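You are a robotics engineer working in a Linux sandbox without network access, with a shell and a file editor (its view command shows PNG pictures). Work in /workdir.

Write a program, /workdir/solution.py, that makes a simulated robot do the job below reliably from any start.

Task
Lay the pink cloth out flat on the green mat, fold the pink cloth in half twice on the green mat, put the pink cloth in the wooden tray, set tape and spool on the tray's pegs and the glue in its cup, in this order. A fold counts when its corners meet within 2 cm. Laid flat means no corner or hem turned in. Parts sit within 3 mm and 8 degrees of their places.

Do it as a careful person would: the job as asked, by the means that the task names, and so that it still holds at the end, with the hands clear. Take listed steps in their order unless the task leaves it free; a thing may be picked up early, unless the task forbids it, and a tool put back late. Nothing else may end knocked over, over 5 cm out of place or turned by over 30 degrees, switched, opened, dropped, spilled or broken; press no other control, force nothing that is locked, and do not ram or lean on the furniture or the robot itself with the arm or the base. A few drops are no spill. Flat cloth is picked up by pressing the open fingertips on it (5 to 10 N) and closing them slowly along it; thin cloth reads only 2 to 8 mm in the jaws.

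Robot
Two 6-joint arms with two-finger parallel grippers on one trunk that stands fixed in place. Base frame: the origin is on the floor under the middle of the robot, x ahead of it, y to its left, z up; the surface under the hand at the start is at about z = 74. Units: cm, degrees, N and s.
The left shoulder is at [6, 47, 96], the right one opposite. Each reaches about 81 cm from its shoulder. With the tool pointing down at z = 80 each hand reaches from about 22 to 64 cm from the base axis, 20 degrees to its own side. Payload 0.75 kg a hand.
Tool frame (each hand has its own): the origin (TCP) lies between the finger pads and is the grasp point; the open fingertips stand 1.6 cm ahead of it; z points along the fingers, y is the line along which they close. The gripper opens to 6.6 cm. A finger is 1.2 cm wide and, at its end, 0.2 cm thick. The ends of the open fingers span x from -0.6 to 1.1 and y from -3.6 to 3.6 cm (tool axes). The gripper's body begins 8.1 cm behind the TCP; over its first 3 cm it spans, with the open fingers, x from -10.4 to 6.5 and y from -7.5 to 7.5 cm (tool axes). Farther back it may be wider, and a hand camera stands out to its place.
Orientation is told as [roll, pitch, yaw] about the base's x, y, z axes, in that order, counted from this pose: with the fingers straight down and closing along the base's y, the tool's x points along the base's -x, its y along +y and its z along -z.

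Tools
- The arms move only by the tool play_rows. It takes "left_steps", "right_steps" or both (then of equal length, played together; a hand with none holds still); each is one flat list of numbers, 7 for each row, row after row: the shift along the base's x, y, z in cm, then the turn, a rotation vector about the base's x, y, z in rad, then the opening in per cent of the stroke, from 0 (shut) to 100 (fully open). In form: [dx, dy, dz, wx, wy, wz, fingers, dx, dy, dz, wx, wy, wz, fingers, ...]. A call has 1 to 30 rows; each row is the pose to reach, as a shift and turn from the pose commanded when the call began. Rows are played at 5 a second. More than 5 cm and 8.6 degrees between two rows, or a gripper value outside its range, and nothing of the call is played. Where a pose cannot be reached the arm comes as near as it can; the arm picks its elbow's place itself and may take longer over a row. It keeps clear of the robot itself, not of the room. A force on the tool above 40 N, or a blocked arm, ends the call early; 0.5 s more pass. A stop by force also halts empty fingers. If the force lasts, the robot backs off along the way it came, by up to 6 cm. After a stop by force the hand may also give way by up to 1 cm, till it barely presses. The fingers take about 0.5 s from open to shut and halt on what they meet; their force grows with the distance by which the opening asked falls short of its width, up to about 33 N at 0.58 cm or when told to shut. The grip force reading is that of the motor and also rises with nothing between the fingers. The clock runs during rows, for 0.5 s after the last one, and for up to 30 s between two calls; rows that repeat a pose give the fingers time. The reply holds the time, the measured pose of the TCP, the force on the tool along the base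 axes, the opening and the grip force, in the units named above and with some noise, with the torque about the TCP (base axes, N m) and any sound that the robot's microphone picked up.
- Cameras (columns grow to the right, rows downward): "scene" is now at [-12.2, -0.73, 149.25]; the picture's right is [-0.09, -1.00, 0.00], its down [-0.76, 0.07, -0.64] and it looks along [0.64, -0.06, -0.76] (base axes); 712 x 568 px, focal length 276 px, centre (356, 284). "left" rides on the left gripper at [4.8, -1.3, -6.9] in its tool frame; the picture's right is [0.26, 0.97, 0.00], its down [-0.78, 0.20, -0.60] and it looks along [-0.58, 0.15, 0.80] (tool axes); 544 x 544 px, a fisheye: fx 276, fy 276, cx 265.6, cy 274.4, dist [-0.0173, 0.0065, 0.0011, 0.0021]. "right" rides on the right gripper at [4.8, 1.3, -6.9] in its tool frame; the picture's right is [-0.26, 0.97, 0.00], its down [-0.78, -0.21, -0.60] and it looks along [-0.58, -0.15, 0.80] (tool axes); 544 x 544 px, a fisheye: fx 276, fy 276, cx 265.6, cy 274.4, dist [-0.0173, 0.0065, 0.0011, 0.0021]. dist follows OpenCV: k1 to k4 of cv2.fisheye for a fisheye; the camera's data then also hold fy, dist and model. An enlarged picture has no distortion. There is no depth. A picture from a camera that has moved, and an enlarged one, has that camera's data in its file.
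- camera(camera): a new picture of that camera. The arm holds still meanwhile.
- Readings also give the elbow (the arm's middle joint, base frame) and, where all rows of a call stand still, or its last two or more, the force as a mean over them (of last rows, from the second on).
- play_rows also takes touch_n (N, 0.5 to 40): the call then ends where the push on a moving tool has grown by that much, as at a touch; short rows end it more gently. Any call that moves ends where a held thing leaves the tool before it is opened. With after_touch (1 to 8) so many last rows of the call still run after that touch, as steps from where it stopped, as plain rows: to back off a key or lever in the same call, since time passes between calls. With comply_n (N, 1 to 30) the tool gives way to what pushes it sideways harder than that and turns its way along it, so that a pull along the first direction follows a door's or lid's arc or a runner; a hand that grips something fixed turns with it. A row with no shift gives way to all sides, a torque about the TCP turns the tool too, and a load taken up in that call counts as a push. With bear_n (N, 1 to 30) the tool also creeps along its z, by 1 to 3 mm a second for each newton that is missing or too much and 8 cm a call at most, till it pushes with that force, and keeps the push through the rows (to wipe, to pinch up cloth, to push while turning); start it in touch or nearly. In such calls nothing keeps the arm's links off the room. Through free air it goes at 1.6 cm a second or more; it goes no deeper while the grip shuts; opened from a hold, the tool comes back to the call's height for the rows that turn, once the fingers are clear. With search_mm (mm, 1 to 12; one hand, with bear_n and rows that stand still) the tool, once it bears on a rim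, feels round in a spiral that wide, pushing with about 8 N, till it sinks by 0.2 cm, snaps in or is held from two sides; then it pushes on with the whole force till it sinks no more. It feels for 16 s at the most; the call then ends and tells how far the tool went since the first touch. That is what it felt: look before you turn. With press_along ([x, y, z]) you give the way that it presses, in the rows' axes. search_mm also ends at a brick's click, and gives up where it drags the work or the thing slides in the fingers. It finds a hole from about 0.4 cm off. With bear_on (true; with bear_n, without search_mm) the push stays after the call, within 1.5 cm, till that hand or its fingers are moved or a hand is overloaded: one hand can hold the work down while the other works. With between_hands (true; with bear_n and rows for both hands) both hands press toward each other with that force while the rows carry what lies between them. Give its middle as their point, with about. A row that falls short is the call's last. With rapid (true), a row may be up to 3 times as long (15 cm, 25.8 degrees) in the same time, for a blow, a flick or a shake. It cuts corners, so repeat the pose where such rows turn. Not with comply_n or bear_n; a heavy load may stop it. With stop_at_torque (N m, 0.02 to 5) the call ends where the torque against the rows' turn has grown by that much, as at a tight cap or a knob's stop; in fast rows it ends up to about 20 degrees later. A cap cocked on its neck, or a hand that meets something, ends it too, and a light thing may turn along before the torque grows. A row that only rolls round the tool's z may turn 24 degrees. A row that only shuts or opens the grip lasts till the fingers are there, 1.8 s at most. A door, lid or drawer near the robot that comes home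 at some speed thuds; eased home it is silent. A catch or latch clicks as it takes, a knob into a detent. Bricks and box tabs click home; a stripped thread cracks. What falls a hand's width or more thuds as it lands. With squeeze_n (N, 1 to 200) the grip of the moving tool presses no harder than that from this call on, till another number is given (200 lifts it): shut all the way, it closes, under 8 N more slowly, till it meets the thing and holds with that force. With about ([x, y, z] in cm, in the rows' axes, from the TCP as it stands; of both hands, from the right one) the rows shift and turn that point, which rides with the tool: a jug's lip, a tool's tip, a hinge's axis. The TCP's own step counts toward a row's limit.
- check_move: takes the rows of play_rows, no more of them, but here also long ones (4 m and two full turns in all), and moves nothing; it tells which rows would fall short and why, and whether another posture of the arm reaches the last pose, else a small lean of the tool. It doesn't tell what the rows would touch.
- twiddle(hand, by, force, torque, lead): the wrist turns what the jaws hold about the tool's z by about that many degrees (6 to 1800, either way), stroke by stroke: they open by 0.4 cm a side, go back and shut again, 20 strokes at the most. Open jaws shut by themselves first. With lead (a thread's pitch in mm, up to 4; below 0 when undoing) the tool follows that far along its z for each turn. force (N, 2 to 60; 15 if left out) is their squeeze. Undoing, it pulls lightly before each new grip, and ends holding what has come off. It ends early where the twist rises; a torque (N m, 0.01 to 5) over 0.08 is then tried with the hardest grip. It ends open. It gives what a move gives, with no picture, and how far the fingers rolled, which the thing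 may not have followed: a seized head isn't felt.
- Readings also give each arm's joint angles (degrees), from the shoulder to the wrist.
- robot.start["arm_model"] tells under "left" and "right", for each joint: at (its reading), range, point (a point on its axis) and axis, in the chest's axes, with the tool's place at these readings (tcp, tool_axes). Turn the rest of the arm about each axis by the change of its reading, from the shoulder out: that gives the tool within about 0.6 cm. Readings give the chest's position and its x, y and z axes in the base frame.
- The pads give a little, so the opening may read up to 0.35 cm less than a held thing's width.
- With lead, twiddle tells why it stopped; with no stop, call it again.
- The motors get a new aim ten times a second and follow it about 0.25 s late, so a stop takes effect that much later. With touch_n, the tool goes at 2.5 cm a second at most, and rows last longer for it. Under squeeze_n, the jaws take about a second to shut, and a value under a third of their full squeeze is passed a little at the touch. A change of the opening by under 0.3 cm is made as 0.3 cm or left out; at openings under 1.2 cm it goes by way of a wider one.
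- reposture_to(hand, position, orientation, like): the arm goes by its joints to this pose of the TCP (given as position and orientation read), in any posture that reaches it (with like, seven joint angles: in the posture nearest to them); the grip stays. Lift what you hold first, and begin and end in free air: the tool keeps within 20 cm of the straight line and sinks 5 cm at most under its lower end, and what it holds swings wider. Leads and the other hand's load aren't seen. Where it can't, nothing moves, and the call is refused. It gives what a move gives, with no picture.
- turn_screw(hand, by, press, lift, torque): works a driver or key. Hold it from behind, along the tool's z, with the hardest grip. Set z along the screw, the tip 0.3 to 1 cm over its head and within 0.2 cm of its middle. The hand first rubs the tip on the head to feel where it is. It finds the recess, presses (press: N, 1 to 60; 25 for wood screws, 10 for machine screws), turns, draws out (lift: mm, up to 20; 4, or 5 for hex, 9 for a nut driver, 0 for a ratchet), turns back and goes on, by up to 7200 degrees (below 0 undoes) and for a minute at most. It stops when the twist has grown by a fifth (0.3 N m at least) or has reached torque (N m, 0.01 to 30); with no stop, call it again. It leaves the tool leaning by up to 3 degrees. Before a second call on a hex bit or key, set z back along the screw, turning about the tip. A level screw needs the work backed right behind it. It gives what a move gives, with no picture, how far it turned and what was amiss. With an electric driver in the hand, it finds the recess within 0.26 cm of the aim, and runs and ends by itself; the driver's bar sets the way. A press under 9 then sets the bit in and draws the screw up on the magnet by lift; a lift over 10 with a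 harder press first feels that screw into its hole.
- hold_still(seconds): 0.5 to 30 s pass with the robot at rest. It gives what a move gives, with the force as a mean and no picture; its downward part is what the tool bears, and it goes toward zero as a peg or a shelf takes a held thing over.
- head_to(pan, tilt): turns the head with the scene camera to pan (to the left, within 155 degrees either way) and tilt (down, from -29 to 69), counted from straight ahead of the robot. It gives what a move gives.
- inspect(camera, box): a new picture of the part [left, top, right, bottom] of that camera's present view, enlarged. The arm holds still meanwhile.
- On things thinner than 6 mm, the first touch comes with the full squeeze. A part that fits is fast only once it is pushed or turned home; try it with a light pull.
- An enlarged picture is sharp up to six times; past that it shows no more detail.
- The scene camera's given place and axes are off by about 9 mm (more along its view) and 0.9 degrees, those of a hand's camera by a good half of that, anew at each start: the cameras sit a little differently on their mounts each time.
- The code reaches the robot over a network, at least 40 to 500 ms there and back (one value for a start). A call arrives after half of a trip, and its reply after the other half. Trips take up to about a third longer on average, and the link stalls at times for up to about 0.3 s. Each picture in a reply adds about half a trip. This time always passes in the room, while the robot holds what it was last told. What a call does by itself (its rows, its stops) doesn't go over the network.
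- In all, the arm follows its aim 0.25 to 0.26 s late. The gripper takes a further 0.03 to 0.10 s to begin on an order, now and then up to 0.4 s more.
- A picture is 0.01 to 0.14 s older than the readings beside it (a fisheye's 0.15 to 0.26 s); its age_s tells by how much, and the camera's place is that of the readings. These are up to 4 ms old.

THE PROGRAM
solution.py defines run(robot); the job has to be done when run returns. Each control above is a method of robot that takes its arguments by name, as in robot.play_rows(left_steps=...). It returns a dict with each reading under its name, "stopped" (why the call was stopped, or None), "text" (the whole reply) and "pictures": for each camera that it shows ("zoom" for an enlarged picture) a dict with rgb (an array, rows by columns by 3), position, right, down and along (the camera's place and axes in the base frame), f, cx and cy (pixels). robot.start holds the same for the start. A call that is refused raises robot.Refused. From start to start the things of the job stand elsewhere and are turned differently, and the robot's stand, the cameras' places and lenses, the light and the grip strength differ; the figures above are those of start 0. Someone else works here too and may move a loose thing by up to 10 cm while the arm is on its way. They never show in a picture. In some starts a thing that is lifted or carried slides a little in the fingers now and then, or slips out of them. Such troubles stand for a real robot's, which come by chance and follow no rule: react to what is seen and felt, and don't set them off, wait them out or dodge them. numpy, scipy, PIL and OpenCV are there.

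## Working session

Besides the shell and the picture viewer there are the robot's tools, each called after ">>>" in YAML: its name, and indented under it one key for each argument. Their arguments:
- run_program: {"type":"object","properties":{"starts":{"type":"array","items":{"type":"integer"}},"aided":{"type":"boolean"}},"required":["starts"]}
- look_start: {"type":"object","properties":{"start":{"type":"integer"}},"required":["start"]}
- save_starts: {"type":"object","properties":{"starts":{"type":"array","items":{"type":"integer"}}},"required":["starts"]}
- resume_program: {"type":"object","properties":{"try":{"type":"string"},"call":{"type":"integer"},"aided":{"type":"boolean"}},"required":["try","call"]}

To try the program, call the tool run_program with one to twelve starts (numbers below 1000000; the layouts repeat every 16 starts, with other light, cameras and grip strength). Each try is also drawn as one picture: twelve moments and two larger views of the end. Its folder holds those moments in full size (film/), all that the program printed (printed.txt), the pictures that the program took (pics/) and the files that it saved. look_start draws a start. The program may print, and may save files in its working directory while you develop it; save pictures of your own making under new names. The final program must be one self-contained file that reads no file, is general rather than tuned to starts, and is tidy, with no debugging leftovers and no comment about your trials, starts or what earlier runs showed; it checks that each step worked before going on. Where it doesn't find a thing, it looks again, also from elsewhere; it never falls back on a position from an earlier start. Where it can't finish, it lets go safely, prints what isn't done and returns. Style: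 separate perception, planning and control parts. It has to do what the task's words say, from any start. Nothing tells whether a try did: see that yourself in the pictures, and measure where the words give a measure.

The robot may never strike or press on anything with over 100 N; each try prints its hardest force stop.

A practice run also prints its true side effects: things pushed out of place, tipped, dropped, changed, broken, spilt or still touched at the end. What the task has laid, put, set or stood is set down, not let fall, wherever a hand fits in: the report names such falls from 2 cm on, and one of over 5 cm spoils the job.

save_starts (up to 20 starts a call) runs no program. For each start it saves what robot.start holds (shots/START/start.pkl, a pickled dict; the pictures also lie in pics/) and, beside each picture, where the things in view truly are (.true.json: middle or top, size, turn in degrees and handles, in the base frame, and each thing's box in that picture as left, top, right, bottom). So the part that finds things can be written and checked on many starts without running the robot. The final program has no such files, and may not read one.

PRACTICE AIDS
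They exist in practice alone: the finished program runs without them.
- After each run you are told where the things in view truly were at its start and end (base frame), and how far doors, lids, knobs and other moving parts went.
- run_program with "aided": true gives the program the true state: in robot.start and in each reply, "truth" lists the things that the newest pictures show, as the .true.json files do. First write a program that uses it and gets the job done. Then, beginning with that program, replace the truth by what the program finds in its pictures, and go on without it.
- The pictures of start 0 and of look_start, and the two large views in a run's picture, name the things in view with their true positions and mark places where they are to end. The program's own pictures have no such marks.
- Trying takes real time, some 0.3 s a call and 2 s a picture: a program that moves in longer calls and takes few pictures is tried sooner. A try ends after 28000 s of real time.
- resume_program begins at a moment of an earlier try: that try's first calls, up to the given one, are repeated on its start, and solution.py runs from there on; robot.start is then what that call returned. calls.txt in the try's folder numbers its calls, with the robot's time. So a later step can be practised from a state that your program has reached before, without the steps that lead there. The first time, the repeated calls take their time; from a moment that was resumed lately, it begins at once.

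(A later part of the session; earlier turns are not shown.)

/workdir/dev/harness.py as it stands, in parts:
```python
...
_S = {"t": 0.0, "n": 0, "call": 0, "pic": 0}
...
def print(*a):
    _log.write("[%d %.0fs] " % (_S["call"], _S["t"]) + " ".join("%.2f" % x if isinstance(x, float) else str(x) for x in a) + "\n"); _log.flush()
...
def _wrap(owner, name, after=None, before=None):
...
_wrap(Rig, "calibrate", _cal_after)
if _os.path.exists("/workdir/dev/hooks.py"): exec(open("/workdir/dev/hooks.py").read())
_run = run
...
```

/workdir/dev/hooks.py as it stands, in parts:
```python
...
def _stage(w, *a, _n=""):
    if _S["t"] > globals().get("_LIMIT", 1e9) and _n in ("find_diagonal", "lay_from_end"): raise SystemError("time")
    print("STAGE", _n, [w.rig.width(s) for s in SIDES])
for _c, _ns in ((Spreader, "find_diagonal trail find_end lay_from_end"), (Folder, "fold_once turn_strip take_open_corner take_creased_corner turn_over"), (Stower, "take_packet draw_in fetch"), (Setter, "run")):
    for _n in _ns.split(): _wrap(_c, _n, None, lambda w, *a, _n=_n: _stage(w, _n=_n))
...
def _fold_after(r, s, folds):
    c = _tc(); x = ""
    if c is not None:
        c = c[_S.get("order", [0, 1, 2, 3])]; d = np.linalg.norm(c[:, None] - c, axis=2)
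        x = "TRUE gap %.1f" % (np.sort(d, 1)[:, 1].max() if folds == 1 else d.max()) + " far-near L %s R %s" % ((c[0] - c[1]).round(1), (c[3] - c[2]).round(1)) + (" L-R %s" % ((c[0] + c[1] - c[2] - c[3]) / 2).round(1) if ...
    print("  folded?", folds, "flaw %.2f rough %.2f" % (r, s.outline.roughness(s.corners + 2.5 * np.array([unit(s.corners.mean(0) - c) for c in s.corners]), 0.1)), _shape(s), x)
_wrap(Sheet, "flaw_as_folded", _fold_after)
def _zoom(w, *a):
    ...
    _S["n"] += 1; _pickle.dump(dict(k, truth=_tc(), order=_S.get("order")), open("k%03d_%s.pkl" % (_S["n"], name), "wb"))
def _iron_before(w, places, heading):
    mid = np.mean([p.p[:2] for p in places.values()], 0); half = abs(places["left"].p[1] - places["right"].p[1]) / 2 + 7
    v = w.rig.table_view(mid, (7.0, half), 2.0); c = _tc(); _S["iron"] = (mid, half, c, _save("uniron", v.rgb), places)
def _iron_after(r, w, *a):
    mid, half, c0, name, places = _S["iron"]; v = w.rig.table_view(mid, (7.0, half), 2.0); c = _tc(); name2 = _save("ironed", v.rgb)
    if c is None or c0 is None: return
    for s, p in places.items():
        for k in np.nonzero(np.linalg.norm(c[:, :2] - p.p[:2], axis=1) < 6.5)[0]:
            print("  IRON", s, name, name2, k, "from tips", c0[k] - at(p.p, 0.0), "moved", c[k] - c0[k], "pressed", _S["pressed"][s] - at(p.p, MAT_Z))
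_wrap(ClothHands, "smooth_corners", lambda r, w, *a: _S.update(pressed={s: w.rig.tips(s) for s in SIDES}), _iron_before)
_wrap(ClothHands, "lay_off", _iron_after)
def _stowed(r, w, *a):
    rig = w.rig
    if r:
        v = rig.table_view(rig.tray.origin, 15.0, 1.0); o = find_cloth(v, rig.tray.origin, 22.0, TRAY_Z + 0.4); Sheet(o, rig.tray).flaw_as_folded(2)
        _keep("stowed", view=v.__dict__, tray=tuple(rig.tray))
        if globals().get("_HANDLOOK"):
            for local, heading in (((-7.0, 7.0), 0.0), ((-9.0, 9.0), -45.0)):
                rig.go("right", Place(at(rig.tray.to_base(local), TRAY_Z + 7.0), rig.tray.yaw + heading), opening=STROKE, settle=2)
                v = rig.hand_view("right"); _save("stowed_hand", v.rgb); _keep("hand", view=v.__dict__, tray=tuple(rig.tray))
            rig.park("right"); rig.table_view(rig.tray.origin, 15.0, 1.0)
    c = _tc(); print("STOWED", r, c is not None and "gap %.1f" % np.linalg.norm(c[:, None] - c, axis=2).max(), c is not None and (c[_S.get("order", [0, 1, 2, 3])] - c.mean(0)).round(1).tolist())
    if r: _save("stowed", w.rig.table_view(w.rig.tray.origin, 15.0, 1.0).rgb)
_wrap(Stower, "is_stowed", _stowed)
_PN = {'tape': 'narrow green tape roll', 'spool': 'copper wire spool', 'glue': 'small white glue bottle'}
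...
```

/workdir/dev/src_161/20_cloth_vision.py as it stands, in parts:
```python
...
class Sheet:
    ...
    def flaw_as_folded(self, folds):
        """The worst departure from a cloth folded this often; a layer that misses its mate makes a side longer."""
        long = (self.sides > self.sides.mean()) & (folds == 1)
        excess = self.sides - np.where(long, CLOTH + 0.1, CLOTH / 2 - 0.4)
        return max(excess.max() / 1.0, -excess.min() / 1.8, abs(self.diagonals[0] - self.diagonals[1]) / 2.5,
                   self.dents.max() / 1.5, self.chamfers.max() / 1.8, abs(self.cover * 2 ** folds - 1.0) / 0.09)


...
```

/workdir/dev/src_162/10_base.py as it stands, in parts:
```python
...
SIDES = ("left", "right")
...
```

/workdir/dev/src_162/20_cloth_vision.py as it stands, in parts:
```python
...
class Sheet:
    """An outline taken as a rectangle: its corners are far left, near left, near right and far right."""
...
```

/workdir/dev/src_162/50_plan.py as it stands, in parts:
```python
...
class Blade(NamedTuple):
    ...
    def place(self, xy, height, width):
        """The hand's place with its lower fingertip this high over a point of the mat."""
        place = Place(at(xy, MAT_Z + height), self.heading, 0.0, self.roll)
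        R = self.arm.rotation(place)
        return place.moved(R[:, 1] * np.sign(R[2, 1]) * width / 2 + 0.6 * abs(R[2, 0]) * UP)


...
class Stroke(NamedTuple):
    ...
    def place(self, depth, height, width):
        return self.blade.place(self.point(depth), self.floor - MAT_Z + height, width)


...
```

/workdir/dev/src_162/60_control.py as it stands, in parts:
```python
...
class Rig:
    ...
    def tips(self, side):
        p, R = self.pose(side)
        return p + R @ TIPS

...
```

```bash
cd /workdir; cp dev/hooks.py /tmp/hooks_old.py; cat > /tmp/e3.py <<'EOF'
t=open("dev/hooks.py").read()
def rep(a,b):
    global t
    print(t.count(a), a[:60].replace("\n"," "))
    t=t.replace(a,b)
rep('_wrap(Sheet, "flaw_as_folded", _fold_after)','_wrap(Sheet, "flaw_as_strip", lambda r, s: _fold_after(r, s, 1))\n_wrap(Sheet, "flaw_as_packet", lambda r, s: _fold_after(r, s, 2))')
rep('def _iron_before(w, places, heading):\n','def _iron_before(w, *a, park=True):\n    places = _S.get("places")\n    if park or not places: return\n')
rep('''_wrap(ClothHands, "smooth_corners", lambda r, w, *a: _S.update(pressed={s: w.rig.tips(s) for s in SIDES}), _iron_before)
_wrap(ClothHands, "lay_off", _iron_after)''','''_wrap(ClothHands, "release", lambda r, w, *a, **k: _iron_before(w, *a, **k))
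_wrap(Rig, "park", None, lambda rig, *a: _S.update(pressed={s: rig.tips(s) for s in SIDES}))
_wrap(ClothHands, "lay_off", _iron_after, lambda w, *a: _S.update(places={s: w.rig.place(s) for s in SIDES}))
_wrap(ClothHands, "put_down", None, lambda w: _S.update(places=None))''')
rep('''    mid, half, c0, name, places = _S["iron"];''','''    _S["places"] = None
    mid, half, c0, name, places = _S["iron"];''')
rep('; Sheet(o, rig.tray).flaw_as_folded(2)','')
rep('_wrap(Stower, "is_stowed", _stowed)','_wrap(Stower, "packet_in_tray", lambda r, w: _stowed(bool(r), w))')
rep('"find_diagonal trail find_end lay_from_end"','"find_diagonal trail find_end lay_from_end slide_to_goal"')
rep('''    print("STAGE", _n,''','''    if _S["t"] > _HARD - {"fold_once": 100, "take_open_corner": 60}.get(_n, -200): raise SystemError("time")
    print("STAGE", _n,''')
open("dev/hooks.py","w").write(t)
EOF
python3 /tmp/e3.py; cat dev/hooks.py | cut -c1-260
```

```text
1 _wrap(Sheet, "flaw_as_folded", _fold_after)
1 def _iron_before(w, places, heading): 
1 _wrap(ClothHands, "smooth_corners", lambda r, w, *a: _S.upda
1     mid, half, c0, name, places = _S["iron"];
1 ; Sheet(o, rig.tray).flaw_as_folded(2)
1 _wrap(Stower, "is_stowed", _stowed)
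1 "find_diagonal trail find_end lay_from_end"
1     print("STAGE", _n,
np.set_printoptions(precision=2, suppress=True, linewidth=250)
def _tc():
    t = _truth("pink cloth"); return t and np.array(t["own_corners"]) + at(_S.get("shift", np.zeros(2)), -74.3)
def _g(g): return (g.side, "B%+d/%d" % (g.blade.roll, g.blade.heading) if g.blade else "P", g.stand.p[:2], round(g.stand.heading), round(g.stand.tilt), round(float(g.cost), 1))
_wrap(ClothHands, "take", lambda r, w, o, grips, *a, **k: print("  take", [_g(g) for g in grips], "->", r, [w.rig.width(s) for s in SIDES]))
def _stretched(r, p, middle, height, most):
    x = ""
    if isinstance(p, LeaningPair):
        x = _save("hang", cv2.resize(p.rig.scene_view([at(middle + [i, j], k) for i in (-5, 8) for j in (-22, 22) for k in (80, 114)]).rgb, None, fx=.6, fy=.6, interpolation=cv2.INTER_AREA)); c = _tc()
        if c is not None: x += " corner-tips " + str([(lambda d: d[np.linalg.norm(d, axis=1).argmin()].round(1).tolist())(c - p.rig.tips(s) + [0, 0, 74.3]) for s in SIDES])
    print("   stretched %.1f -> %.1f" % (_S["span"], p.span), x, [p.rig.width(s) for s in SIDES])
_wrap(Pair, "stretch", _stretched, lambda p, *a: _S.update(span=p.span))
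def _stage(w, *a, _n=""):
    if _S["t"] > globals().get("_LIMIT", 1e9) and _n in ("find_diagonal", "lay_from_end"): raise SystemError("time")
    if _S["t"] > _HARD - {"fold_once": 100, "take_open_corner": 60}.get(_n, -200): raise SystemError("time")
    print("STAGE", _n, [w.rig.width(s) for s in SIDES])
for _c, _ns in ((Spreader, "find_diagonal trail find_end lay_from_end slide_to_goal"), (Folder, "fold_once turn_strip take_open_corner take_creased_corner turn_over"), (Stower, "take_packet draw_in fetch"), (Setter, "run")):
    for _n in _ns.split(): _wrap(_c, _n, None, lambda w, *a, _n=_n: _stage(w, _n=_n))
_wrap(globals(), "open_ends", lambda r, o, *a: print("   hems", [(round(wrap(bearing(h.second.xy - h.first.xy) - 90.0)), round(float(h.doubt), 1)) for h in find_hems(o)[:4]]))
def _shape(s): return "cover %.3f sides %s diag %s dents %s cham %s ext %.1f mid %s" % (s.cover, s.sides, s.diagonals, s.dents, s.chamfers, s.extent, s.corners.mean(0))
def _flat_after(r, w, s):
    c = _tc(); x = ""
    if c is not None:
        i = [int(np.argmin(np.linalg.norm(c[:, :2] - p, axis=1))) for p in s.corners]; c = c[i]; _S["order"] = i
        x = "TRUE open %s sides %s z %s err %s" % (_truth("pink cloth")["lies_open"], np.linalg.norm(c - np.roll(c, -1, 0), axis=1).round(1), c[:, 2].round(1), (s.corners - c[:, :2]).round(1).tolist())
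    if s.cover > 0.6: print("  flat?", r, "flaw %.2f" % s.flaw_as_open(), _shape(s), x)
_wrap(Spreader, "is_flat", _flat_after)
def _fold_after(r, s, folds):
    c = _tc(); x = ""
    if c is not None:
        c = c[_S.get("order", [0, 1, 2, 3])]; d = np.linalg.norm(c[:, None] - c, axis=2)
        x = "TRUE gap %.1f" % (np.sort(d, 1)[:, 1].max() if folds == 1 else d.max()) + " far-near L %s R %s" % ((c[0] - c[1]).round(1), (c[3] - c[2]).round(1)) + (" L-R %s" % ((c[0] + c[1] - c[2] - c[3]) / 2).round(1) if folds == 2 else "")
    print("  folded?", folds, "flaw %.2f rough %.2f" % (r, s.outline.roughness(s.corners + 2.5 * np.array([unit(s.corners.mean(0) - c) for c in s.corners]), 0.1)), _shape(s), x)
_wrap(Sheet, "flaw_as_strip", lambda r, s: _fold_after(r, s, 1))
_wrap(Sheet, "flaw_as_packet", lambda r, s: _fold_after(r, s, 2))
def _zoom(w, *a):
    if not globals().get("_ZOOM"): return
    o = find_cloth(w.rig.table_view(np.array([47.0, -12.0]), (25.0, 45.0)), np.array([47.0, -12.0]), 36.0)
    if o: _save("zoom", w.rig.table_view(o.middle, np.ptp(o.points, axis=0) / 2 + 2.0, 1.0).rgb)
for _c, _n in ((Folder, "turn_over"),): _wrap(_c, _n, lambda r, w, *a: _zoom(w))
def _keep(name, **k):
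    _S["n"] += 1; _pickle.dump(dict(k, truth=_tc(), order=_S.get("order")), open("k%03d_%s.pkl" % (_S["n"], name), "wb"))
def _iron_before(w, *a, park=True):
    places = _S.get("places")
    if park or not places: return
    mid = np.mean([p.p[:2] for p in places.values()], 0); half = abs(places["left"].p[1] - places["right"].p[1]) / 2 + 7
    v = w.rig.table_view(mid, (7.0, half), 2.0); c = _tc(); _S["iron"] = (mid, half, c, _save("uniron", v.rgb), places)
def _iron_after(r, w, *a):
    _S["places"] = None
    mid, half, c0, name, places = _S["iron"]; v = w.rig.table_view(mid, (7.0, half), 2.0); c = _tc(); name2 = _save("ironed", v.rgb)
    if c is None or c0 is None: return
    for s, p in places.items():
        for k in np.nonzero(np.linalg.norm(c[:, :2] - p.p[:2], axis=1) < 6.5)[0]:
            print("  IRON", s, name, name2, k, "from tips", c0[k] - at(p.p, 0.0), "moved", c[k] - c0[k], "pressed", _S["pressed"][s] - at(p.p, MAT_Z))
_wrap(ClothHands, "release", lambda r, w, *a, **k: _iron_before(w, *a, **k))
_wrap(Rig, "park", None, lambda rig, *a: _S.update(pressed={s: rig.tips(s) for s in SIDES}))
_wrap(ClothHands, "lay_off", _iron_after, lambda w, *a: _S.update(places={s: w.rig.place(s) for s in SIDES}))
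_wrap(ClothHands, "put_down", None, lambda w: _S.update(places=None))
def _stowed(r, w, *a):
    rig = w.rig
    if r:
        v = rig.table_view(rig.tray.origin, 15.0, 1.0); o = find_cloth(v, rig.tray.origin, 22.0, TRAY_Z + 0.4)
        _keep("stowed", view=v.__dict__, tray=tuple(rig.tray))
        if globals().get("_HANDLOOK"):
            for local, heading in (((-7.0, 7.0), 0.0), ((-9.0, 9.0), -45.0)):
                rig.go("right", Place(at(rig.tray.to_base(local), TRAY_Z + 7.0), rig.tray.yaw + heading), opening=STROKE, settle=2)
                v = rig.hand_view("right"); _save("stowed_hand", v.rgb); _keep("hand", view=v.__dict__, tray=tuple(rig.tray))
            rig.park("right"); rig.table_view(rig.tray.origin, 15.0, 1.0)
    c = _tc(); print("STOWED", r, c is not None and "gap %.1f" % np.linalg.norm(c[:, None] - c, axis=2).max(), c is not None and (c[_S.get("order", [0, 1, 2, 3])] - c.mean(0)).round(1).tolist())
    if r: _save("stowed", w.rig.table_view(w.rig.tray.origin, 15.0, 1.0).rgb)
_wrap(Stower, "packet_in_tray", lambda r, w: _stowed(bool(r), w))
_PN = {'tape': 'narrow green tape roll', 'spool': 'copper wire spool', 'glue': 'small white glue bottle'}
def _show_part(view, part, foot, axis, text):
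    t = _truth(_PN[part.name]); im = view.rgb.copy(); lean = Rotation.align_vectors([axis], [UP])[0].as_matrix()
    for u in view.pixels(foot + rings_seen(part, part.rims, (view.p - foot) @ lean, 24)[0] @ lean.T): cv2.circle(im, u.round().astype(int).tolist(), 1, (255, 0, 255), -1)
    if _S.get("tray"):
        for u in view.pixels(np.array([at(_S["tray"].to_base(p), TRAY_Z) for p in [(TRAY_NEAR, y) for y in range(-12, 13)] + [(x, y) for x in range(-21, -12) for y in (-12.5, 12.5)]])): cv2.circle(im, u.round().astype(int).tolist(), 1, (0, 255, 255), -1)
    print("   fit", part.name, _save(part.name, im), text, "axis", np.degrees(axis[:2]), "local", _S.get("tray") and _S["tray"].to_local(foot) - part.seat, "z %.2f" % foot[2], "truth", t and (t["centre"], t["tilt"]))
_wrap(globals(), "fit_part", lambda r, view, part, foot, axes, spread: view.lens is not None and spread is not UPRIGHT and _show_part(view, part, r[0], r[1], "moved %s share %.2f" % (r[0] - foot, r[2])))
_wrap(globals(), "refit_part", lambda r, view, part, e: _show_part(view, part, e if r is None else r, UP, "refit %s" % (None if r is None else r - e)))
def _tray_after(r, view, tray):
    if r: _S["tray"] = r
    if view.lens is not None: print("   tray", r and (r.origin - tray.origin, round(r.yaw - tray.yaw, 2)))
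_wrap(globals(), "fit_tray", _tray_after)
_wrap(Rig, "survey", lambda r, w: print("SURVEY", w.tray, [(p.name, w.tray.to_local(f) - p.seat, _truth(_PN[p.name]) and (_truth(_PN[p.name])["centre"], _truth(_PN[p.name])["tilt"])) for p, f in w.standing.items()]))
_wrap(Room, "grasp", lambda r, room, part, foot: print("  grasp", part.name, r, "clear %.2f" % room.hand_clearance(r, grasp_opening(part))))
_wrap(Setter, "pick", lambda r, w, *a: print("  picked", w.rig.width("right"), r))
_wrap(Setter, "insert", lambda r, w, *a: print("  inserted", r))
_wrap(Rig, "sink", lambda r, rig, side, *a, **k: print("     sink", r, rig.tips(side) - rig.aim[side].p, rig.reply[side + "_wrist_force"], rig.width(side)))
def _hand_pic(rig, sides, name):
    if not globals().get("_HANDPICS"): return ""
    keep = _S.get("truth")
    names = [_save(name + "_" + s[0], cv2.resize(View(rig.robot.camera(camera=s)["pictures"][s]).rgb[130:490, 90:450], (300, 300), interpolation=cv2.INTER_AREA)) for s in sides]
    _S["truth"] = keep
    return names
def _st(rig, sides): return [(s[0], rig.tips(s), np.array(rig.reply[s + "_wrist_force"])) for s in sides]
import random as _random
_rnd = _random.Random(int(_START) + 1000)
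def _vary(w, *a):
    if globals().get("_VARY"):
        g = globals(); g.update({k: _rnd.choice(v) for k, v in _VARY.items()})
_wrap(ClothHands, "look", None, _vary)
def _low(rig, side):
    p, R = rig.pose(side); return (p + R @ TIPS - R[:, 1] * np.sign(R[2, 1]) * rig.width(side) / 2 - 0.6 * abs(R[2, 0]) * UP) - [0, 0, MAT_Z]
def _crop(view, centre, marks, name, text="", size=260):
    im = view.rgb.copy(); cs, _ = cv2.findContours(near_cloth_mask(view.rgb), cv2.RETR_LIST, cv2.CHAIN_APPROX_NONE); cv2.drawContours(im, cs, -1, (255, 255, 0), 1)
    for p, col in marks: cv2.circle(im, view.pixels(p).round().astype(int).tolist(), 3, col, -1)
    u = view.pixels(centre); im = cv2.getRectSubPix(im, (size, size), (float(u[0]), float(u[1]))); cv2.putText(im, text, (2, size - 6), 0, .5, (0, 0, 255), 2)
    return _save(name, im)
_wrap(globals(), "find_mouth", lambda r, view, edge, inward: print("     mouth", _crop(view, edge, [(edge, (0, 0, 255)), (at(r.xy, edge[2]), (0, 255, 255))], "mouth"), "aside %.1f depth %.1f shadow %.2f" % ((r.xy - edge[:2]) @ toward(bearing(inward) + 90.0), (
_wrap(globals(), "find_bite", lambda r, view, tip, R, nook: _S.update(bitepic=_crop(view, tip - at(nook.along, 0), [(tip, (0, 0, 255)), (tip - r.cover * R[:, 2], (0, 255, 255)), (tip + at(-r.tail * nook.along + .5 * nook.inward, .2), (0, 255, 0))], "bite", "c%
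def _bite_after(r, w, grip):
    c = _tc(); tip = w.rig.lower_tip(grip.side) - [0, 0, 74.3]; x = ""
    if c is not None: d = c[np.linalg.norm(c - tip, axis=1).argmin()] - tip; x = "true tail %.1f out %.1f z %.1f" % (-d[:2] @ grip.nook.along, -d[:2] @ grip.nook.inward, d[2] + tip[2])
    print("     bite", grip.side, _S.get("bitepic"), "cover %.1f tail %.1f" % r, x, "tipz %.2f" % (tip[2] + .1), "want", grip.tail)
_wrap(ClothHands, "see_bite", _bite_after)
_wrap(ClothHands, "slide_in", lambda r, w, strokes: print("     slid", [(s[0], round(k.crossing_angle()), _low(w.rig, s) - at(k.point(BITE - 0.3), k.floor - MAT_Z)) for s, k in strokes.items()]), None)
_wrap(ClothHands, "gather", lambda r, w, grips: print("     gathered", [g.side[0] for g in grips], tuple(grips[0].gathering), [w.rig.tips(g.side) - g.stand.p for g in grips]))
def _corner_after(r, view, e, ahead, outward):
    c = _tc(); t = None if c is None else c[np.linalg.norm(c - at(r, 0), axis=1).argmin()]
    print("   corner", _crop(view, at(e, CLOTH_Z), [(at(e, CLOTH_Z), (0, 0, 255)), (at(r, CLOTH_Z), (0, 255, 255))], "corner", "", 340), "moved", r - e, "err", t is not None and r - t[:2])
_wrap(globals(), "find_corner", _corner_after)
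def _lying(rig, text):
    if not globals().get("_LYING"): return
    v = rig.table_view(np.array([58.0, -3.0]), (12.0, 23.0), 4.0); c = _tc()
    print("  LYING", text, _save(text, v.rgb), c is not None and c[np.argsort(-c[:, 1])].round(1).tolist())
_wrap(Rig, "untangle", None, lambda rig, side: print("UNTANGLE", side, rig.reply[side + "_joint angles"], rig.tips(side)))
_wrap(ClothHands, "scoop", lambda r, w, *a: print("  scooped", w.rig.width("right")))
def _clear_after(r, rig, paths, *a, **k):
    for s in paths:
        if not r and k.get("settle") and norm(rig.tips(s) - paths[s][-1].p) > 2.5: print("     SHORT", s, paths[s][-1].p, rig.tips(s), rig.reply[s + "_joint angles"])
    if "right" in paths and rig.tray is not None:
        room = rig.room("right"); room.posts = room.posts[:-2]
        c = min(room.hand_clearance(p, rig.opening["right"]) for p in paths["right"])
        if c < 0.3: print("     TIGHT %.1f" % c, [p.p for p in paths["right"]][-2:])
_wrap(Rig, "follow", _clear_after)
def _held(rig, text, save=False):
    if "order" not in _S: return
    v = rig.table_view(np.array([46.0, -4.0]), (21.0, 22.0), 14.0)
    c = _tc()
    if c is None: return
    c = c[_S["order"]]; tips = [rig.tips(s) - [0, 0, 74.3] for s in SIDES]
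    strip = norm(tips[0] - tips[1]) < 22
    rel = [c[0] - tips[0], c[1] - tips[0]] if strip else [c[1] - tips[0], c[2] - tips[1]]
    far = [c[3], c[2]] if strip else [c[0], c[3]]
    print("  HELD", text, _save(text, v.rgb) if save else "", "corner-tips", *[r.round(1) for r in rel], "tips", *[t.round(1) for t in tips], "far", *[f.round(1) for f in far], [rig.width(s) for s in SIDES])
_wrap(Folder, "overhangs", lambda r, w, *a: (print("  overhangs", r), _held(w.rig, "shut", True)))
_wrap(LeaningPair, "set_down", lambda r, p, goal, *steps: not steps and (print("   goal", goal, p.heading, p.span), _held(p.rig, "down")))
_wrap(Outline, "depth", lambda r, o, xy: __import__("sys")._getframe(2).f_code.co_name == "take_open_corner" and print("  layers depth", r))
def _count_takes(r, w, *a, **k):
    _S["takes"] = _S.get("takes", []) + [r]
    if len(_S["takes"]) == 3 and not any(_S["takes"]): raise SystemError("no take works")
_wrap(ClothHands, "take", _count_takes)
```

```bash
cd /workdir; cat src/60_control.py src/75_fold.py src/95_job.py
```

```text
# ======================================================================== control

class Rig:
    """Moves the hands in true coordinates and takes calibrated pictures."""

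    def __init__(self, robot):
        self.robot, self.reply = robot, robot.start
        self.arms = {side: Arm(side, robot.start) for side in SIDES}
        self.lag = {side: np.zeros(6) for side in SIDES}
        self.opening = {side: STROKE for side in SIDES}
        self.empty = {side: 0.0 for side in SIDES}
        self.aim = {}
        for side, arm in self.arms.items():
            p, R = arm.read_pose(robot.start)
            self.aim[side] = Place(p + R @ TIPS, bearing(-R[:, 0]))
        self.scene = View(robot.start["pictures"]["scene"])
        self.mat = self.tray = None
        self.standing = {}

    # ---- readings

    def haste(self):
        """The share that has been used of the time allowed for the cloth."""
        return self.reply["t"] / CLOTH_TIME

    def leeway(self):
        """The flaw in a fold that has to be borne because there is no time left to start over."""
        return 2.5 * (self.reply["t"] > CLOTH_TIME - 150.0)

    def joints(self, side):
        arm = self.arms[side]
        return arm.inverse(*arm.read_pose(self.reply))

    def pose(self, side):
        return self.arms[side].true_pose(self.joints(side))

    def place(self, side):
        return self.aim[side]._replace(p=self.tips(side))

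    def tips(self, side):
        p, R = self.pose(side)
        return p + R @ TIPS

    def lower_tip(self, side):
        p, R = self.pose(side)
        return p + R @ TIPS - R[:, 1] * np.sign(R[2, 1]) * self.width(side) / 2

    def width(self, side):
        return self.reply[side + "_width"]

    # ---- pictures

    def scene_view(self, points):
        """An enlarged picture of the scene camera that shows these points."""
        pixels = self.scene.pixels(points)
        size = np.array(self.scene.rgb.shape[1::-1])
        box = np.r_[np.clip(pixels.min(0), 0, size - 20), np.clip(pixels.max(0), 20, size)]
        reply = self.robot.inspect(camera="scene", box=[int(v) for v in box])
        return View(reply["pictures"]["zoom"]).posed(self.scene.p, self.scene.R)

    def table_view(self, centre, half, height=5.0):
        half = np.broadcast_to(half, 2)
        return self.scene_view([at(centre[:2] + half * [i, j], z) for i in (-1, 1) for j in (-1, 1)
                                for z in (TABLE_Z, TABLE_Z + height)])

    def hand_view(self, side, learn=False):
        """A hand camera's picture; with learn, the mat in it also refines the arm's model."""
        arm = self.arms[side]
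        view = View(self.robot.camera(camera=side)["pictures"][side])
        if learn:
            guess = arm.corrected(view)
            located = locate_on_mat(guess, self.mat)
            if located and (len(arm.sightings) < 3 or norm(located.p - guess.p) < 1.0):
                if len(arm.tip_rays) < 5 and self.width(side) > STROKE - 0.1:
                    arm.learn_fingertips(view)
                arm.learn(view, located)
        return arm.corrected(view)

    def survey(self):
        """Finds the tray, to the right of the mat, and the feet of the parts; the right hand is to be parked."""
        centre = self.mat.to_base([0.0, -38.0])
        for half in ((28.0, 30.0), (36.0, 42.0)):
            view = self.table_view(centre, half, 10.0)
            tray = find_tray(view, centre)
            if tray is not None:
                break
            self.go("right", self.rest_place("right").moved([-6.0, -14.0, 6.0]))
        else:
            raise Trouble("the tray is not in view")
        self.tray, self.standing = tray, {}
        for part in PARTS:
            self.spot(view, part, tray.to_base([-14.0, 0.0]), 32.0)

    def spot(self, view, part, centre, half):
        """Notes where a part stands, if this view shows it on the table, the mat or the tray."""
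        foot = find_part(view, part, centre, half)
        if foot is None or self.level_at(foot) != TABLE_Z:
            foot = find_part(view, part, centre, half, TRAY_Z) if foot is None else foot
            foot = None if foot is None else find_part(view, part, foot, 2.0, self.level_at(foot))
        if foot is not None:
            self.standing[part] = foot

    def level_at(self, xy):
        x, y = self.tray.to_local(xy)
        if TRAY_NEAR - 1.0 < x < TRAY_HALF and abs(y) < TRAY_HALF + 1.0:
            return TRAY_Z
        return MAT_Z if np.abs(self.mat.to_local(xy)).max() < MAT_HALF else TABLE_Z

    def room(self, side):
        return Room(self.arms[side], self.tray, self.standing, self.tips(OTHER[side]))

    # ---- motion

    def _leg(self, starts, ends, speed):
        """Joint readings for the rows of one straight leg, the same number for each hand."""
        turns = {s: self.arms[s].way_round(starts[s], ends[s]) for s in ends}
        size = max(max(norm(ends[s].p - starts[s].p), abs(turns[s]) / 3,
                       norm(np.subtract(ends[s][2:], starts[s][2:])) / 3) for s in ends)
        count = 2 + int(size / 1.5)
        tracks, effort = {}, np.full(count - 1, 1e-6)
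        for side, end in ends.items():
            tracks[side] = self.arms[side].track(starts[side], end, turns[side], count)
            p, R = self.arms[side].forward(tracks[side])
            angles = np.linalg.norm(turn_vector(R[1:] @ R[:-1].transpose(0, 2, 1)), axis=1)
            effort = np.max([effort, np.linalg.norm(np.diff(p, axis=0), axis=1) / speed, np.degrees(angles) / 6.8], 0)
        run = np.r_[0.0, np.cumsum(effort)]
        marks = np.linspace(0.0, run[-1], math.ceil(run[-1]) + 1)
        return {s: np.array([np.interp(marks, run, joint) for joint in t.T]).T for s, t in tracks.items()}

    def _commands(self, side, track):
        """Commanded joints for a track, led ahead of it by each joint's friction band."""
        now = self.joints(side)
        fade = np.clip(1.0 - np.arange(len(track)) / min(len(track) - 1, 6), 0.0, 1.0)[:, None]
        track = track + fade * (now - track[0])
        lags, anchor = [self.lag[side]], now.copy()
        for q in track[1:]:
            moves = np.abs(q - anchor) > 0.001
            lags.append(np.where(moves, np.sign(q - anchor) * Arm.FRICTION, lags[-1]))
            anchor[moves] = q[moves]
        self.lag[side] = lags[-1]
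        return track + np.array(lags)

    def follow(self, paths, speed=3.6, settle=0, opening=None, may_stop=False, **options):
        """Moves one or both hands through lists of places; speed is in cm a row."""
        starts, legs = {side: self.place(side) for side in paths}, []
        for ends in zip(*paths.values()):
            ends = dict(zip(paths, ends))
            legs.append(self._leg(starts, ends, speed))
            starts = ends
        poses = {}
        for side in paths:
            track = np.vstack([legs[0][side][:1]] + [leg[side][1:] for leg in legs])
            poses[side] = self._commands(side, track)
            self.aim[side] = starts[side]
            if opening is not None:
                self.opening[side] = opening
        while self._too_long(poses).any():
            gaps = np.nonzero(self._too_long(poses))[0]
            poses = {s: np.insert(q, gaps + 1, (q[gaps] + q[gaps + 1]) / 2, 0) for s, q in poses.items()}
        poses = {s: self.arms[s].forward(np.vstack([q] + [q[-1:]] * settle)) for s, q in poses.items()}
        count = len(next(iter(poses.values()))[0]) - 1
        bounds = np.linspace(0, count, math.ceil(count / 30) + 1).round().astype(int)
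        for first, last in zip(bounds[:-1], bounds[1:]):
            rows = {side: np.c_[p[first + 1:last + 1] - p[first], turn_vector(R[first + 1:last + 1] @ R[first].T),
                                np.full(last - first, self.opening[side])] for side, (p, R) in poses.items()}
            stopped = self.play(rows, **options)
            if stopped:
                for side in paths:
                    self.lag[side] = np.zeros(6)
                    self.aim[side] = self.place(side)._replace(heading=bearing(self.pose(side)[1][:, 1]) - 90.0)
                if may_stop:
                    return stopped
                raise Trouble(stopped)
        return None

    def _too_long(self, commands):
        long = False
        for side, q in commands.items():
            p, R = self.arms[side].forward(q)
            turns = np.linalg.norm(turn_vector(R[1:] @ R[:-1].transpose(0, 2, 1)), axis=1)
            long = long | (np.linalg.norm(np.diff(p, axis=0), axis=1) > 4.9) | (np.degrees(turns) > 8.4)
        return long

    def play(self, rows, **options):
        """Plays rows whose last column is the opening in cm; returns why it stopped, if it did."""
        scale = [1, 1, 1, 1, 1, 1, 100.0 / STROKE]
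        steps = {side + "_steps": [round(float(v), 5) for v in (np.asarray(r) * scale).ravel()]
                 for side, r in rows.items()}
        self.reply = self.robot.play_rows(**steps, **options)
        return self.reply["stopped"]

    def go(self, side, *places, **options):
        return self.follow({side: places}, **options)

    def reach(self, side, place, tolerance, tries=3, speed=2.0):
        """Goes to a place and corrects until the hand is there."""
        for _ in range(tries):
            if norm(self.tips(side) - place.p) < tolerance:
                break
            self.go(side, place, settle=1, speed=speed)

    def home_in(self, places, tolerance, slack=0.0):
        """Comes down to places the same way each time, so that the joints' friction repeats, till they are met.

        Up to slack is borne in other directions than that in which the fingers close.
        """
        def is_met(side, place):
            miss = self.tips(side) - place.p
            return abs(miss[:2] @ toward(place.heading + 90.0)) < tolerance and norm(miss) < max(tolerance, slack)

        for _ in range(4):
            backs = {side: at(0.8 * toward(self.arms[side].azimuth(p.p) + 140.0), 1.1) for side, p in places.items()}
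            self.follow({side: [p.moved(backs[side])._replace(roll=p.roll + 1.5), p] for side, p in places.items()},
                        speed=0.7, settle=1)
            places = {side: place for side, place in places.items() if not is_met(side, place)}
            if not places:
                break

    def sink(self, side, depth, **options):
        """Goes slowly straight down, with no allowance for joints that turn round."""
        depths = np.linspace(0.0, depth, 2 + int(depth / 0.2))[1:]
        return self.play({side: [[0, 0, -d, 0, 0, 0, self.opening[side]] for d in depths]}, **options)

    def fingers(self, sides, *openings, **options):
        """Works the fingers through these openings while the hands stand still."""
        for side in sides:
            self.opening[side] = openings[-1]
        return self.play({side: [[0, 0, 0, 0, 0, 0, w] for w in openings] for side in sides}, **options)

    def rest_place(self, side):
        p = at(self.arms[side].shoulder[:2] + 27.0 * toward(-SIGN[side] * 8.0), 102.0)
        return Place(p, self.arms[side].azimuth(p))

    def way_up(self, side, z):
        """Places that lift a hand to at least this height, and then to where it can turn clear of the other one."""
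        start, away = self.place(side), (self.tips(side) - self.tips(OTHER[side]))[:2]
        top = self.arms[side].upright(start).at_height(max(start.p[2], z))
        return [start.at_height(min(start.p[2] + 4.0, top.p[2])), top.moved(at(unit(away) * np.clip(27.0 - norm(away), 0.0, 8.0), 0.0))]

    def park(self, *sides):
        """Lifts open hands and takes them out of the scene camera's way."""
        paths = {side: self.way_up(side, 86.0) + [self.rest_place(side)] for side in sides
                 if norm(self.tips(side) - self.rest_place(side).p) > 2.0}
        if paths:
            self.follow(paths, may_stop=True)
        for side in paths:
            twist, bend = self.reply[side + "_joint angles"][4:6]
            if abs(twist) > 60.0 or bend < 20.0 or norm(self.tips(side) - self.rest_place(side).p) > 5.0:
                self.untangle(side)

    def untangle(self, side):
        """Brings an arm that has stuck, or whose wrist has turned over, to its rest place in its usual posture."""
        rest = self.rest_place(side)
        self.go(side, self.place(side).at_height(max(self.tips(side)[2], 97.0)), may_stop=True)
        self.reply = self.robot.reposture_to(hand=side, position=[float(v) for v in rest.p + TIP_AHEAD * UP],
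                                             orientation=[0.0, 0.0, rest.heading],
                                             like=list(self.robot.start[side + "_joint angles"]))
        self.lag[side], self.aim[side] = np.zeros(6), rest

    def gather(self, sides, opening, force):
        """Presses the open fingertips on the table and closes them slowly along it."""
        width = self.opening[sides[0]]
        closing = np.linspace(width, opening, 1 + math.ceil((width - opening) / 0.9))
        if self.fingers(sides, *[width] * 11, *closing, opening, opening, bear_n=force, press_along=DOWNWARD):
            self.fingers(sides, opening, opening)

    def shut(self, *sides):
        if self.fingers(sides, 0.0):
            self.fingers(sides, 0.0)

    def holds(self, side):
        return self.opening[side] == 0.0 and self.width(side) > self.empty[side] + 0.105

    def let_go_safely(self):
        """Lowers what the hands hold until it is borne, opens them and takes them away."""
        try:
            for side in SIDES:
                if self.holds(side):
                    self.go(side, self.place(side).at_height(TABLE_Z + 1.5), speed=1.0, touch_n=8.0, may_stop=True)
            self.fingers(SIDES, STROKE)
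            self.park(*SIDES)
        except (Trouble, self.robot.Refused) as trouble:
            print("could not take the hands away:", trouble)

    # ---- calibration

    def calibrate(self):
        """Ties the scene camera and both arms to the mat, whose lines give true poses."""
        self.follow({side: [self.rest_place(side)] for side in SIDES}, opening=0.0, settle=3)
        self.empty = {side: self.width(side) for side in SIDES}
        self.scene = View(self.robot.camera(camera="scene")["pictures"]["scene"])
        mat = find_mat(self.scene)
        if mat is None:
            raise Trouble("the mat is not in view")
        view = self.table_view(mat.origin, MAT_HALF + 4.0, 0.0)
        mat = find_mat(view) or mat
        fit = fit_grid(view, mat.yaw, rough=False)
        if fit is not None:
            R, phase, height = fit
            view = view.posed(at(view.p, MAT_Z + height), turn("z", mat.yaw) @ R)
            mat = mat._replace(origin=(find_mat(view) or mat).origin)
            mat = mat._replace(origin=mat.to_base(wrap(mat.to_local(view.p) - phase, 2.0)))
            self.scene = self.scene.posed(view.p, view.R)
        self.mat = mat
        near = ((-15, 16, 86, 0), (-14, 17, 82, 55), (6, 17, 83, -10), (-3, 15, 79, -45), (-3, 4, 84, -35))
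        turns = {"left": (0, 1, 2, 3, 4), "right": (4, 3, 2, 1, 0)}
        for step in range(len(near)):
            paths = {}
            for side in SIDES:
                x, y, z, spin = near[turns[side][step]]
                p = at(mat.to_base([x, SIGN[side] * y]), z)
                paths[side] = [Place(p, self.arms[side].azimuth(p) + SIGN[side] * spin)]
            self.follow(paths, opening=STROKE, settle=2)
            for side in SIDES:
                self.hand_view(side, learn=True)
        if min(len(arm.sightings) for arm in self.arms.values()) < 2:
            raise Trouble("the hand cameras do not see the mat")
        self.park(*SIDES)
        self.survey()


class Folder(ClothHands):
    """Folds the open cloth into a strip, and the strip into a packet."""
    OPEN_BERTHS = (6.5, 7.8, 5.8, 8.6, 7.0)  # where the strip's arches are raised, try by try
    CREASE_BERTHS = (6.0, 7.8, 5.2)
    BRUSHING = ((-1.0, 6.0), (-1.0, 2.0), (1.7, 1.3), (1.7, 0.7))

    def checked(self, folds, leeway):
        """How the cloth lies, if it is folded this often with no greater flaw than leeway; that grows as time runs out."""
        sheet = Sheet(self.look(), self.rig.mat)
        flaw = (sheet.flaw_as_open, sheet.flaw_as_strip, sheet.flaw_as_packet)[folds]()
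        if flaw > max(leeway, self.rig.leeway()):
            raise Spoilt(f"the cloth does not lie true after {folds} folds")
        if sheet.extent > MAT_HALF + 0.3 and folds != 1:
            raise Spoilt("the cloth is not on the mat")
        return sheet

    def attempt(self, step, folds, leeway):
        """Does a step on the cloth, which is folded this often; again after a mishap that only dented its edge."""
        for tries in range(len(self.OPEN_BERTHS)):
            sheet = self.checked(folds, leeway + 0.8 * bool(tries))
            try:
                return step(sheet, tries)
            except Trouble as trouble:
                print("folding:", trouble)
                self.put_down()
        raise Spoilt("the cloth could not be picked up")

    def run(self):
        self.attempt(self.fold_once, 0, 2.2)
        self.attempt(self.fold_again, 1, 1.0)
        self.checked(2, 1.2)

    def near_grips(self, sheet, berth):
        grips = [plan_bite(self.rig.room(side), sheet.outline, near_nook(sheet, side), berth) for side in SIDES]
        if not all(grips):
            raise Spoilt("the cloth is out of place")
        return grips

    def fold_once(self, sheet, tries):
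        if not self.take(sheet.outline, self.near_grips(sheet, ARCH_BERTH + 1.2 * (tries % 2))):
            raise Trouble("a corner is not in the hand")
        self.turn_over(sheet, self.overhangs(sheet), 0.5, ((-0.2, -0.4), (0.5, -0.4)))

    def fold_again(self, strip, tries):
        """Turns the strip lengthwise, takes its near end, and turns that over onto the far end."""
        goal = room_on_mat(self.rig.mat, (46.5, -3.0), (CLOTH / 2, CLOTH / 4))
        if norm(strip.middle - goal) > 2.5 or strip.sides[0] < strip.sides[1]:
            self.turn_strip(strip, goal)
            strip = self.checked(1, 1.4)
        left, right = self.near_grips(strip, self.CREASE_BERTHS[0])
        self.take_open_corner(strip.outline, left, self.OPEN_BERTHS[tries])
        self.take_creased_corner(strip.outline, right)
        self.turn_over(strip, self.overhangs(strip), 0.8, ((0.6, 0.6), (0.6, 0.6)))

    def take_open_corner(self, outline, grip, berth):
        """Takes the strip's two loose corners, and lifts them a little to see that neither stays behind."""
        rig, side, nook = self.rig, grip.side, grip.nook
        if not self.take(outline, [regathered(rig.arms[side], outline, grip, berth, TWO_EDGES)]):
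            raise Trouble("the open corner is not in the hand")
        start = rig.place(side)
        rig.go(side, start.moved(at(2.0 * nook.along + 1.2 * nook.inward, 5.0)), speed=1.5, settle=1)
        left_behind = self.look().depth(start.p[:2] - 0.7 * TAIL * nook.along) > -0.7
        rig.go(side, start.moved(at(-0.5 * left_behind * nook.inward, 0.0)), speed=1.5, settle=1)
        if left_behind:
            raise Trouble("a layer is not in the hand")

    def take_creased_corner(self, outline, grip):
        for berth in self.CREASE_BERTHS:
            if self.take(outline, [regathered(self.rig.arms[grip.side], outline, grip, berth, CREASE)]):
                return
            self.release(grip.side, park=False)
            outline = self.look()
        raise Trouble("the creased corner is not in the hand")

    def turn_strip(self, strip, goal):
        """Slides the strip to the goal, its crease to the right."""
        middle, k = strip.middle, int(strip.sides[0] > strip.sides[1])
        way = bearing(strip.middles[k] - strip.middles[k + 2]) % 360.0

        def places(u):
            now = way + u * (180.0 + self.rig.mat.yaw - way)
            return {side: Place(at(middle + u * (goal - middle) + SIGN[side] * (11.0 + 0.3 * u) * toward(now), MAT_Z),
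                                now - (260.0 if side == "left" else 90.0)) for side in SIDES}

        self.slide_round(strip.outline, places)

    def overhangs(self, sheet):
        """For each hand that has just taken a near corner, how far that stands out backward and outward."""
        rig, middle = self.rig, sheet.middle
        view, overhangs = rig.table_view(sheet.middles[1], (8.0, sheet.sides[1] / 2 + 5.0)), []
        for side in SIDES:
            nook, tips = near_nook(sheet, side), rig.tips(side)
            outline = find_cloth(view, middle, 30.0, tips[2])
            seen = outline.overhang(tips[:2], -nook.along, -nook.inward) if outline else None
            overhangs.append(np.array([TAIL, BITE - 0.5]) if seen is None else np.clip(seen, 0.5, (4.5, 3.2)))
        return overhangs

    def turn_over(self, sheet, overhangs, left_weight, excesses):
        """Lifts the near end, which draws the cloth straight, sees where the far end then lies, and lays it on that.

        The weight tells how much the left corner counts where both cannot be met. Each corner's excess, forward
        and to the left, makes up for what its layer draws back when the cloth is gripped later.
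        """
        rig = self.rig
        pair = LeaningPair(rig, toward(rig.mat.yaw))
        pair.span = min(sheet.sides[1], CLOTH) - 1.22 * (overhangs[0][1] + overhangs[1][1]) - 0.1

        def far_end(corners):
            """The bar's middle and heading with the held corners on these far ones."""
            across = unit(corners[0] - corners[1])
            left, right = (corner + excess - tail * toward(bearing(across) - 90.0) - SIGN[side] * 1.15 * bite * across
                           for side, corner, excess, (tail, bite) in zip(SIDES, corners, excesses, overhangs))
            half = unit(left - right) * pair.span / 2
            return left_weight * (left - half) + (1.0 - left_weight) * (right + half), bearing(half) - 90.0

        axis = bearing(sheet.middles[3] - sheet.middles[1])
        left, right = (near_nook(sheet, side).point(*overhang) for side, overhang in zip(SIDES, overhangs))
        heading = bearing(left - right) - 90.0
        raised = far_end(sheet.corners[[0, 3]])[0] - (CLOTH - 3.0) * toward(axis)
        pair.follow(pair.places(pair.middle, 5.0, 15.0), pair.places((pair.middle + raised) / 2, 9.5, 40.0, heading),
                    pair.places(raised, 15.0, 70.0, heading), speed=1.7, settle=2)
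        corners = find_far_corners(self.look(), axis, sheet.sides[3])
        goal, pair.heading = far_end(corners)
        pair.advance(goal, (13.0, 13.0, 100.0), (7.0, 9.5, 125.0), (2.5, 5.5, 148.0), speed=1.7)
        corners = [find_corner(rig.hand_view(side), corner, toward(pair.heading), toward(pair.heading + SIGN[side] * 90.0))
                   for side, corner in zip(SIDES, corners)]
        goal, pair.heading = far_end(corners)
        pair.set_down(goal)
        self.lay_off(pair, self.BRUSHING)


class Stower(ClothHands):
    """Pinches the packet's closed corner, which ties its layers together, and draws it into the tray."""
    SIDE = "right"
    DEPTH = 3.7                  # from the corner to the pinch
    HIGH = 4.6
    # In the tray's frame: x, y, height and heading. The bend swings the trailing packet square to the tray.
    WAY_IN = ((-3.0, 12.0, HIGH, 95.0), (-4.0, -2.0, HIGH, 92.0), (-2.5, -5.5, HIGH, 100.0), (3.2, -6.4, 3.6, 125.0),
              (5.9, -6.5, 1.8, 135.0))

    def run(self, leeway):
        """Stows the packet, or takes it back to the mat if its flaw has grown beyond leeway."""
        rig = self.rig
        way = rig.mat.yaw + 45.0                 # from the closed corner to the packet's middle
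        for _ in range(5):
            rig.survey()
            outline, stowed = self.look(), self.packet_in_tray()
            if stowed and stowed.flaw_as_packet() < max(leeway, rig.leeway()):
                return
            if stowed or not outline.is_packet():
                break
            try:
                self.take_packet(Sheet(outline, Frame(outline.middle, way - 45.0)))
                try:
                    self.draw_in()
                finally:
                    way = rig.aim[self.SIDE].heading
            except Trouble as trouble:
                print("stowing:", trouble)
            self.put_down()
        self.fetch(self.look())
        raise Spoilt("the cloth does not lie folded in the tray")

    def packet_in_tray(self):
        """How the packet lies, which turns to the left on its way, if it is all within the tray; else None."""
        tray = self.rig.tray
        outline = find_cloth(self.rig.table_view(tray.origin, 22.0), tray.origin, 22.0, TRAY_Z + 0.4)
        if outline and outline.is_packet() and np.abs(tray.to_local(outline.points)).max() < TRAY_HALF + 0.8:
            return Sheet(outline, tray._replace(yaw=tray.yaw + 90.0))
        return None

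    def take_packet(self, packet):
        rig, corner = self.rig, packet.corners[2]
        way = bearing(packet.middle - corner)
        stand = plan_touch(rig.arms[self.SIDE], corner + self.DEPTH * toward(way), way)
        if stand is None or abs(np.abs(rig.tray.to_local(stand.p)).max() - TRAY_HALF) < 3.6:
            raise Trouble("the packet's corner is not free")
        if not self.take(packet.outline, [Grip(self.SIDE, stand.at_height(rig.level_at(stand.p)))]):
            raise Trouble("the packet is not in the hand")

    def draw_in(self):
        """The hand always moves away from the packet, which trails on the table and over the rim."""
        rig, side, start = self.rig, self.SIDE, self.rig.place(self.SIDE)
        middle, (_, y) = start.p[:2] + 8.5 * toward(start.heading), rig.tray.to_local(start.p)
        if y > TRAY_HALF + 10.0:
            turning = wrap(100.0 - start.heading)
            rig.go(side, *[Place(at(middle - (9.2 + 7.0 * u) * toward(start.heading + u * turning), MAT_Z + self.HIGH),
                                 start.heading + 0.8 * u * turning) for u in (0.3, 0.65, 1.0)], speed=1.5)
            rig.tray = find_tray(rig.table_view(rig.tray.origin, 30.0), rig.tray.origin) or rig.tray
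        steps = [step for step in self.WAY_IN[:-1] if step[1] < y - 3.0] + [self.WAY_IN[-1]]
        rig.go(side, *[Place(at(rig.tray.to_base(step[:2]), MAT_Z + step[2]), rig.tray.yaw + step[3]) for step in steps],
               speed=1.4, settle=1)
        rig.fingers([side], 4.5)
        rig.go(side, rig.place(side).moved(7.0 * UP), speed=1.5)

    def fetch(self, outline):
        """Takes a cloth that lies badly in or by the tray back to the mat."""
        rig, side, tray = self.rig, self.SIDE, self.rig.tray
        if np.abs(tray.to_local(outline.points)).max(1).min() > TRAY_HALF + 4.0:
            return
        spots = np.mgrid[-7.0:7.1:1.0, -7.0:30.1:1.0].reshape(2, -1).T
        spots = tray.to_base(spots[np.abs(spots[:, 1] - TRAY_HALF) > 5.0])
        spot = max(spots, key=outline.depth)
        place = plan_touch(rig.arms[side], spot, tray.yaw)
        if place and outline.depth(spot) > 0.0 and self.take(outline, [Grip(side, place.moved(0.6 * UP))]):
            over_mat = Place(at(rig.mat.origin, MAT_Z + 30.0), tray.yaw)
            rig.go(side, rig.place(side).at_height(over_mat.p[2]), over_mat, over_mat.moved([0.0, -6.0, -26.0]), may_stop=True)
        self.put_down()


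# ======================================================================== the whole job

def fold_and_stow(rig, todo):
    """Takes the cloth through its steps; where one fails, the cloth is spread out afresh."""
    steps = list(todo)
    for tries in range(15):
        todo[:] = steps
        Spreader(rig, folded=tries > 0).run()
        todo.pop(0)
        try:
            Folder(rig).run()
            todo.pop(0)
            Stower(rig).run(0.92 + 0.04 * tries)
            todo.pop(0)
            return
        except (Spoilt, Trouble) as trouble:
            print("starting over with the cloth:", trouble)
            ClothHands(rig).put_down()
    raise Trouble("the cloth keeps failing")


def run(robot):
    rig = Rig(robot)
    todo = ["lay the cloth out flat", "fold it twice", "put it in the tray", "set tape, spool and glue"]
    try:
        rig.calibrate()
        fold_and_stow(rig, todo)
        Setter(rig).run()
    except (Trouble, robot.Refused) as trouble:
        print(f"gave up ({trouble}); not done: {', '.join(todo)}")
        rig.let_go_safely()
```

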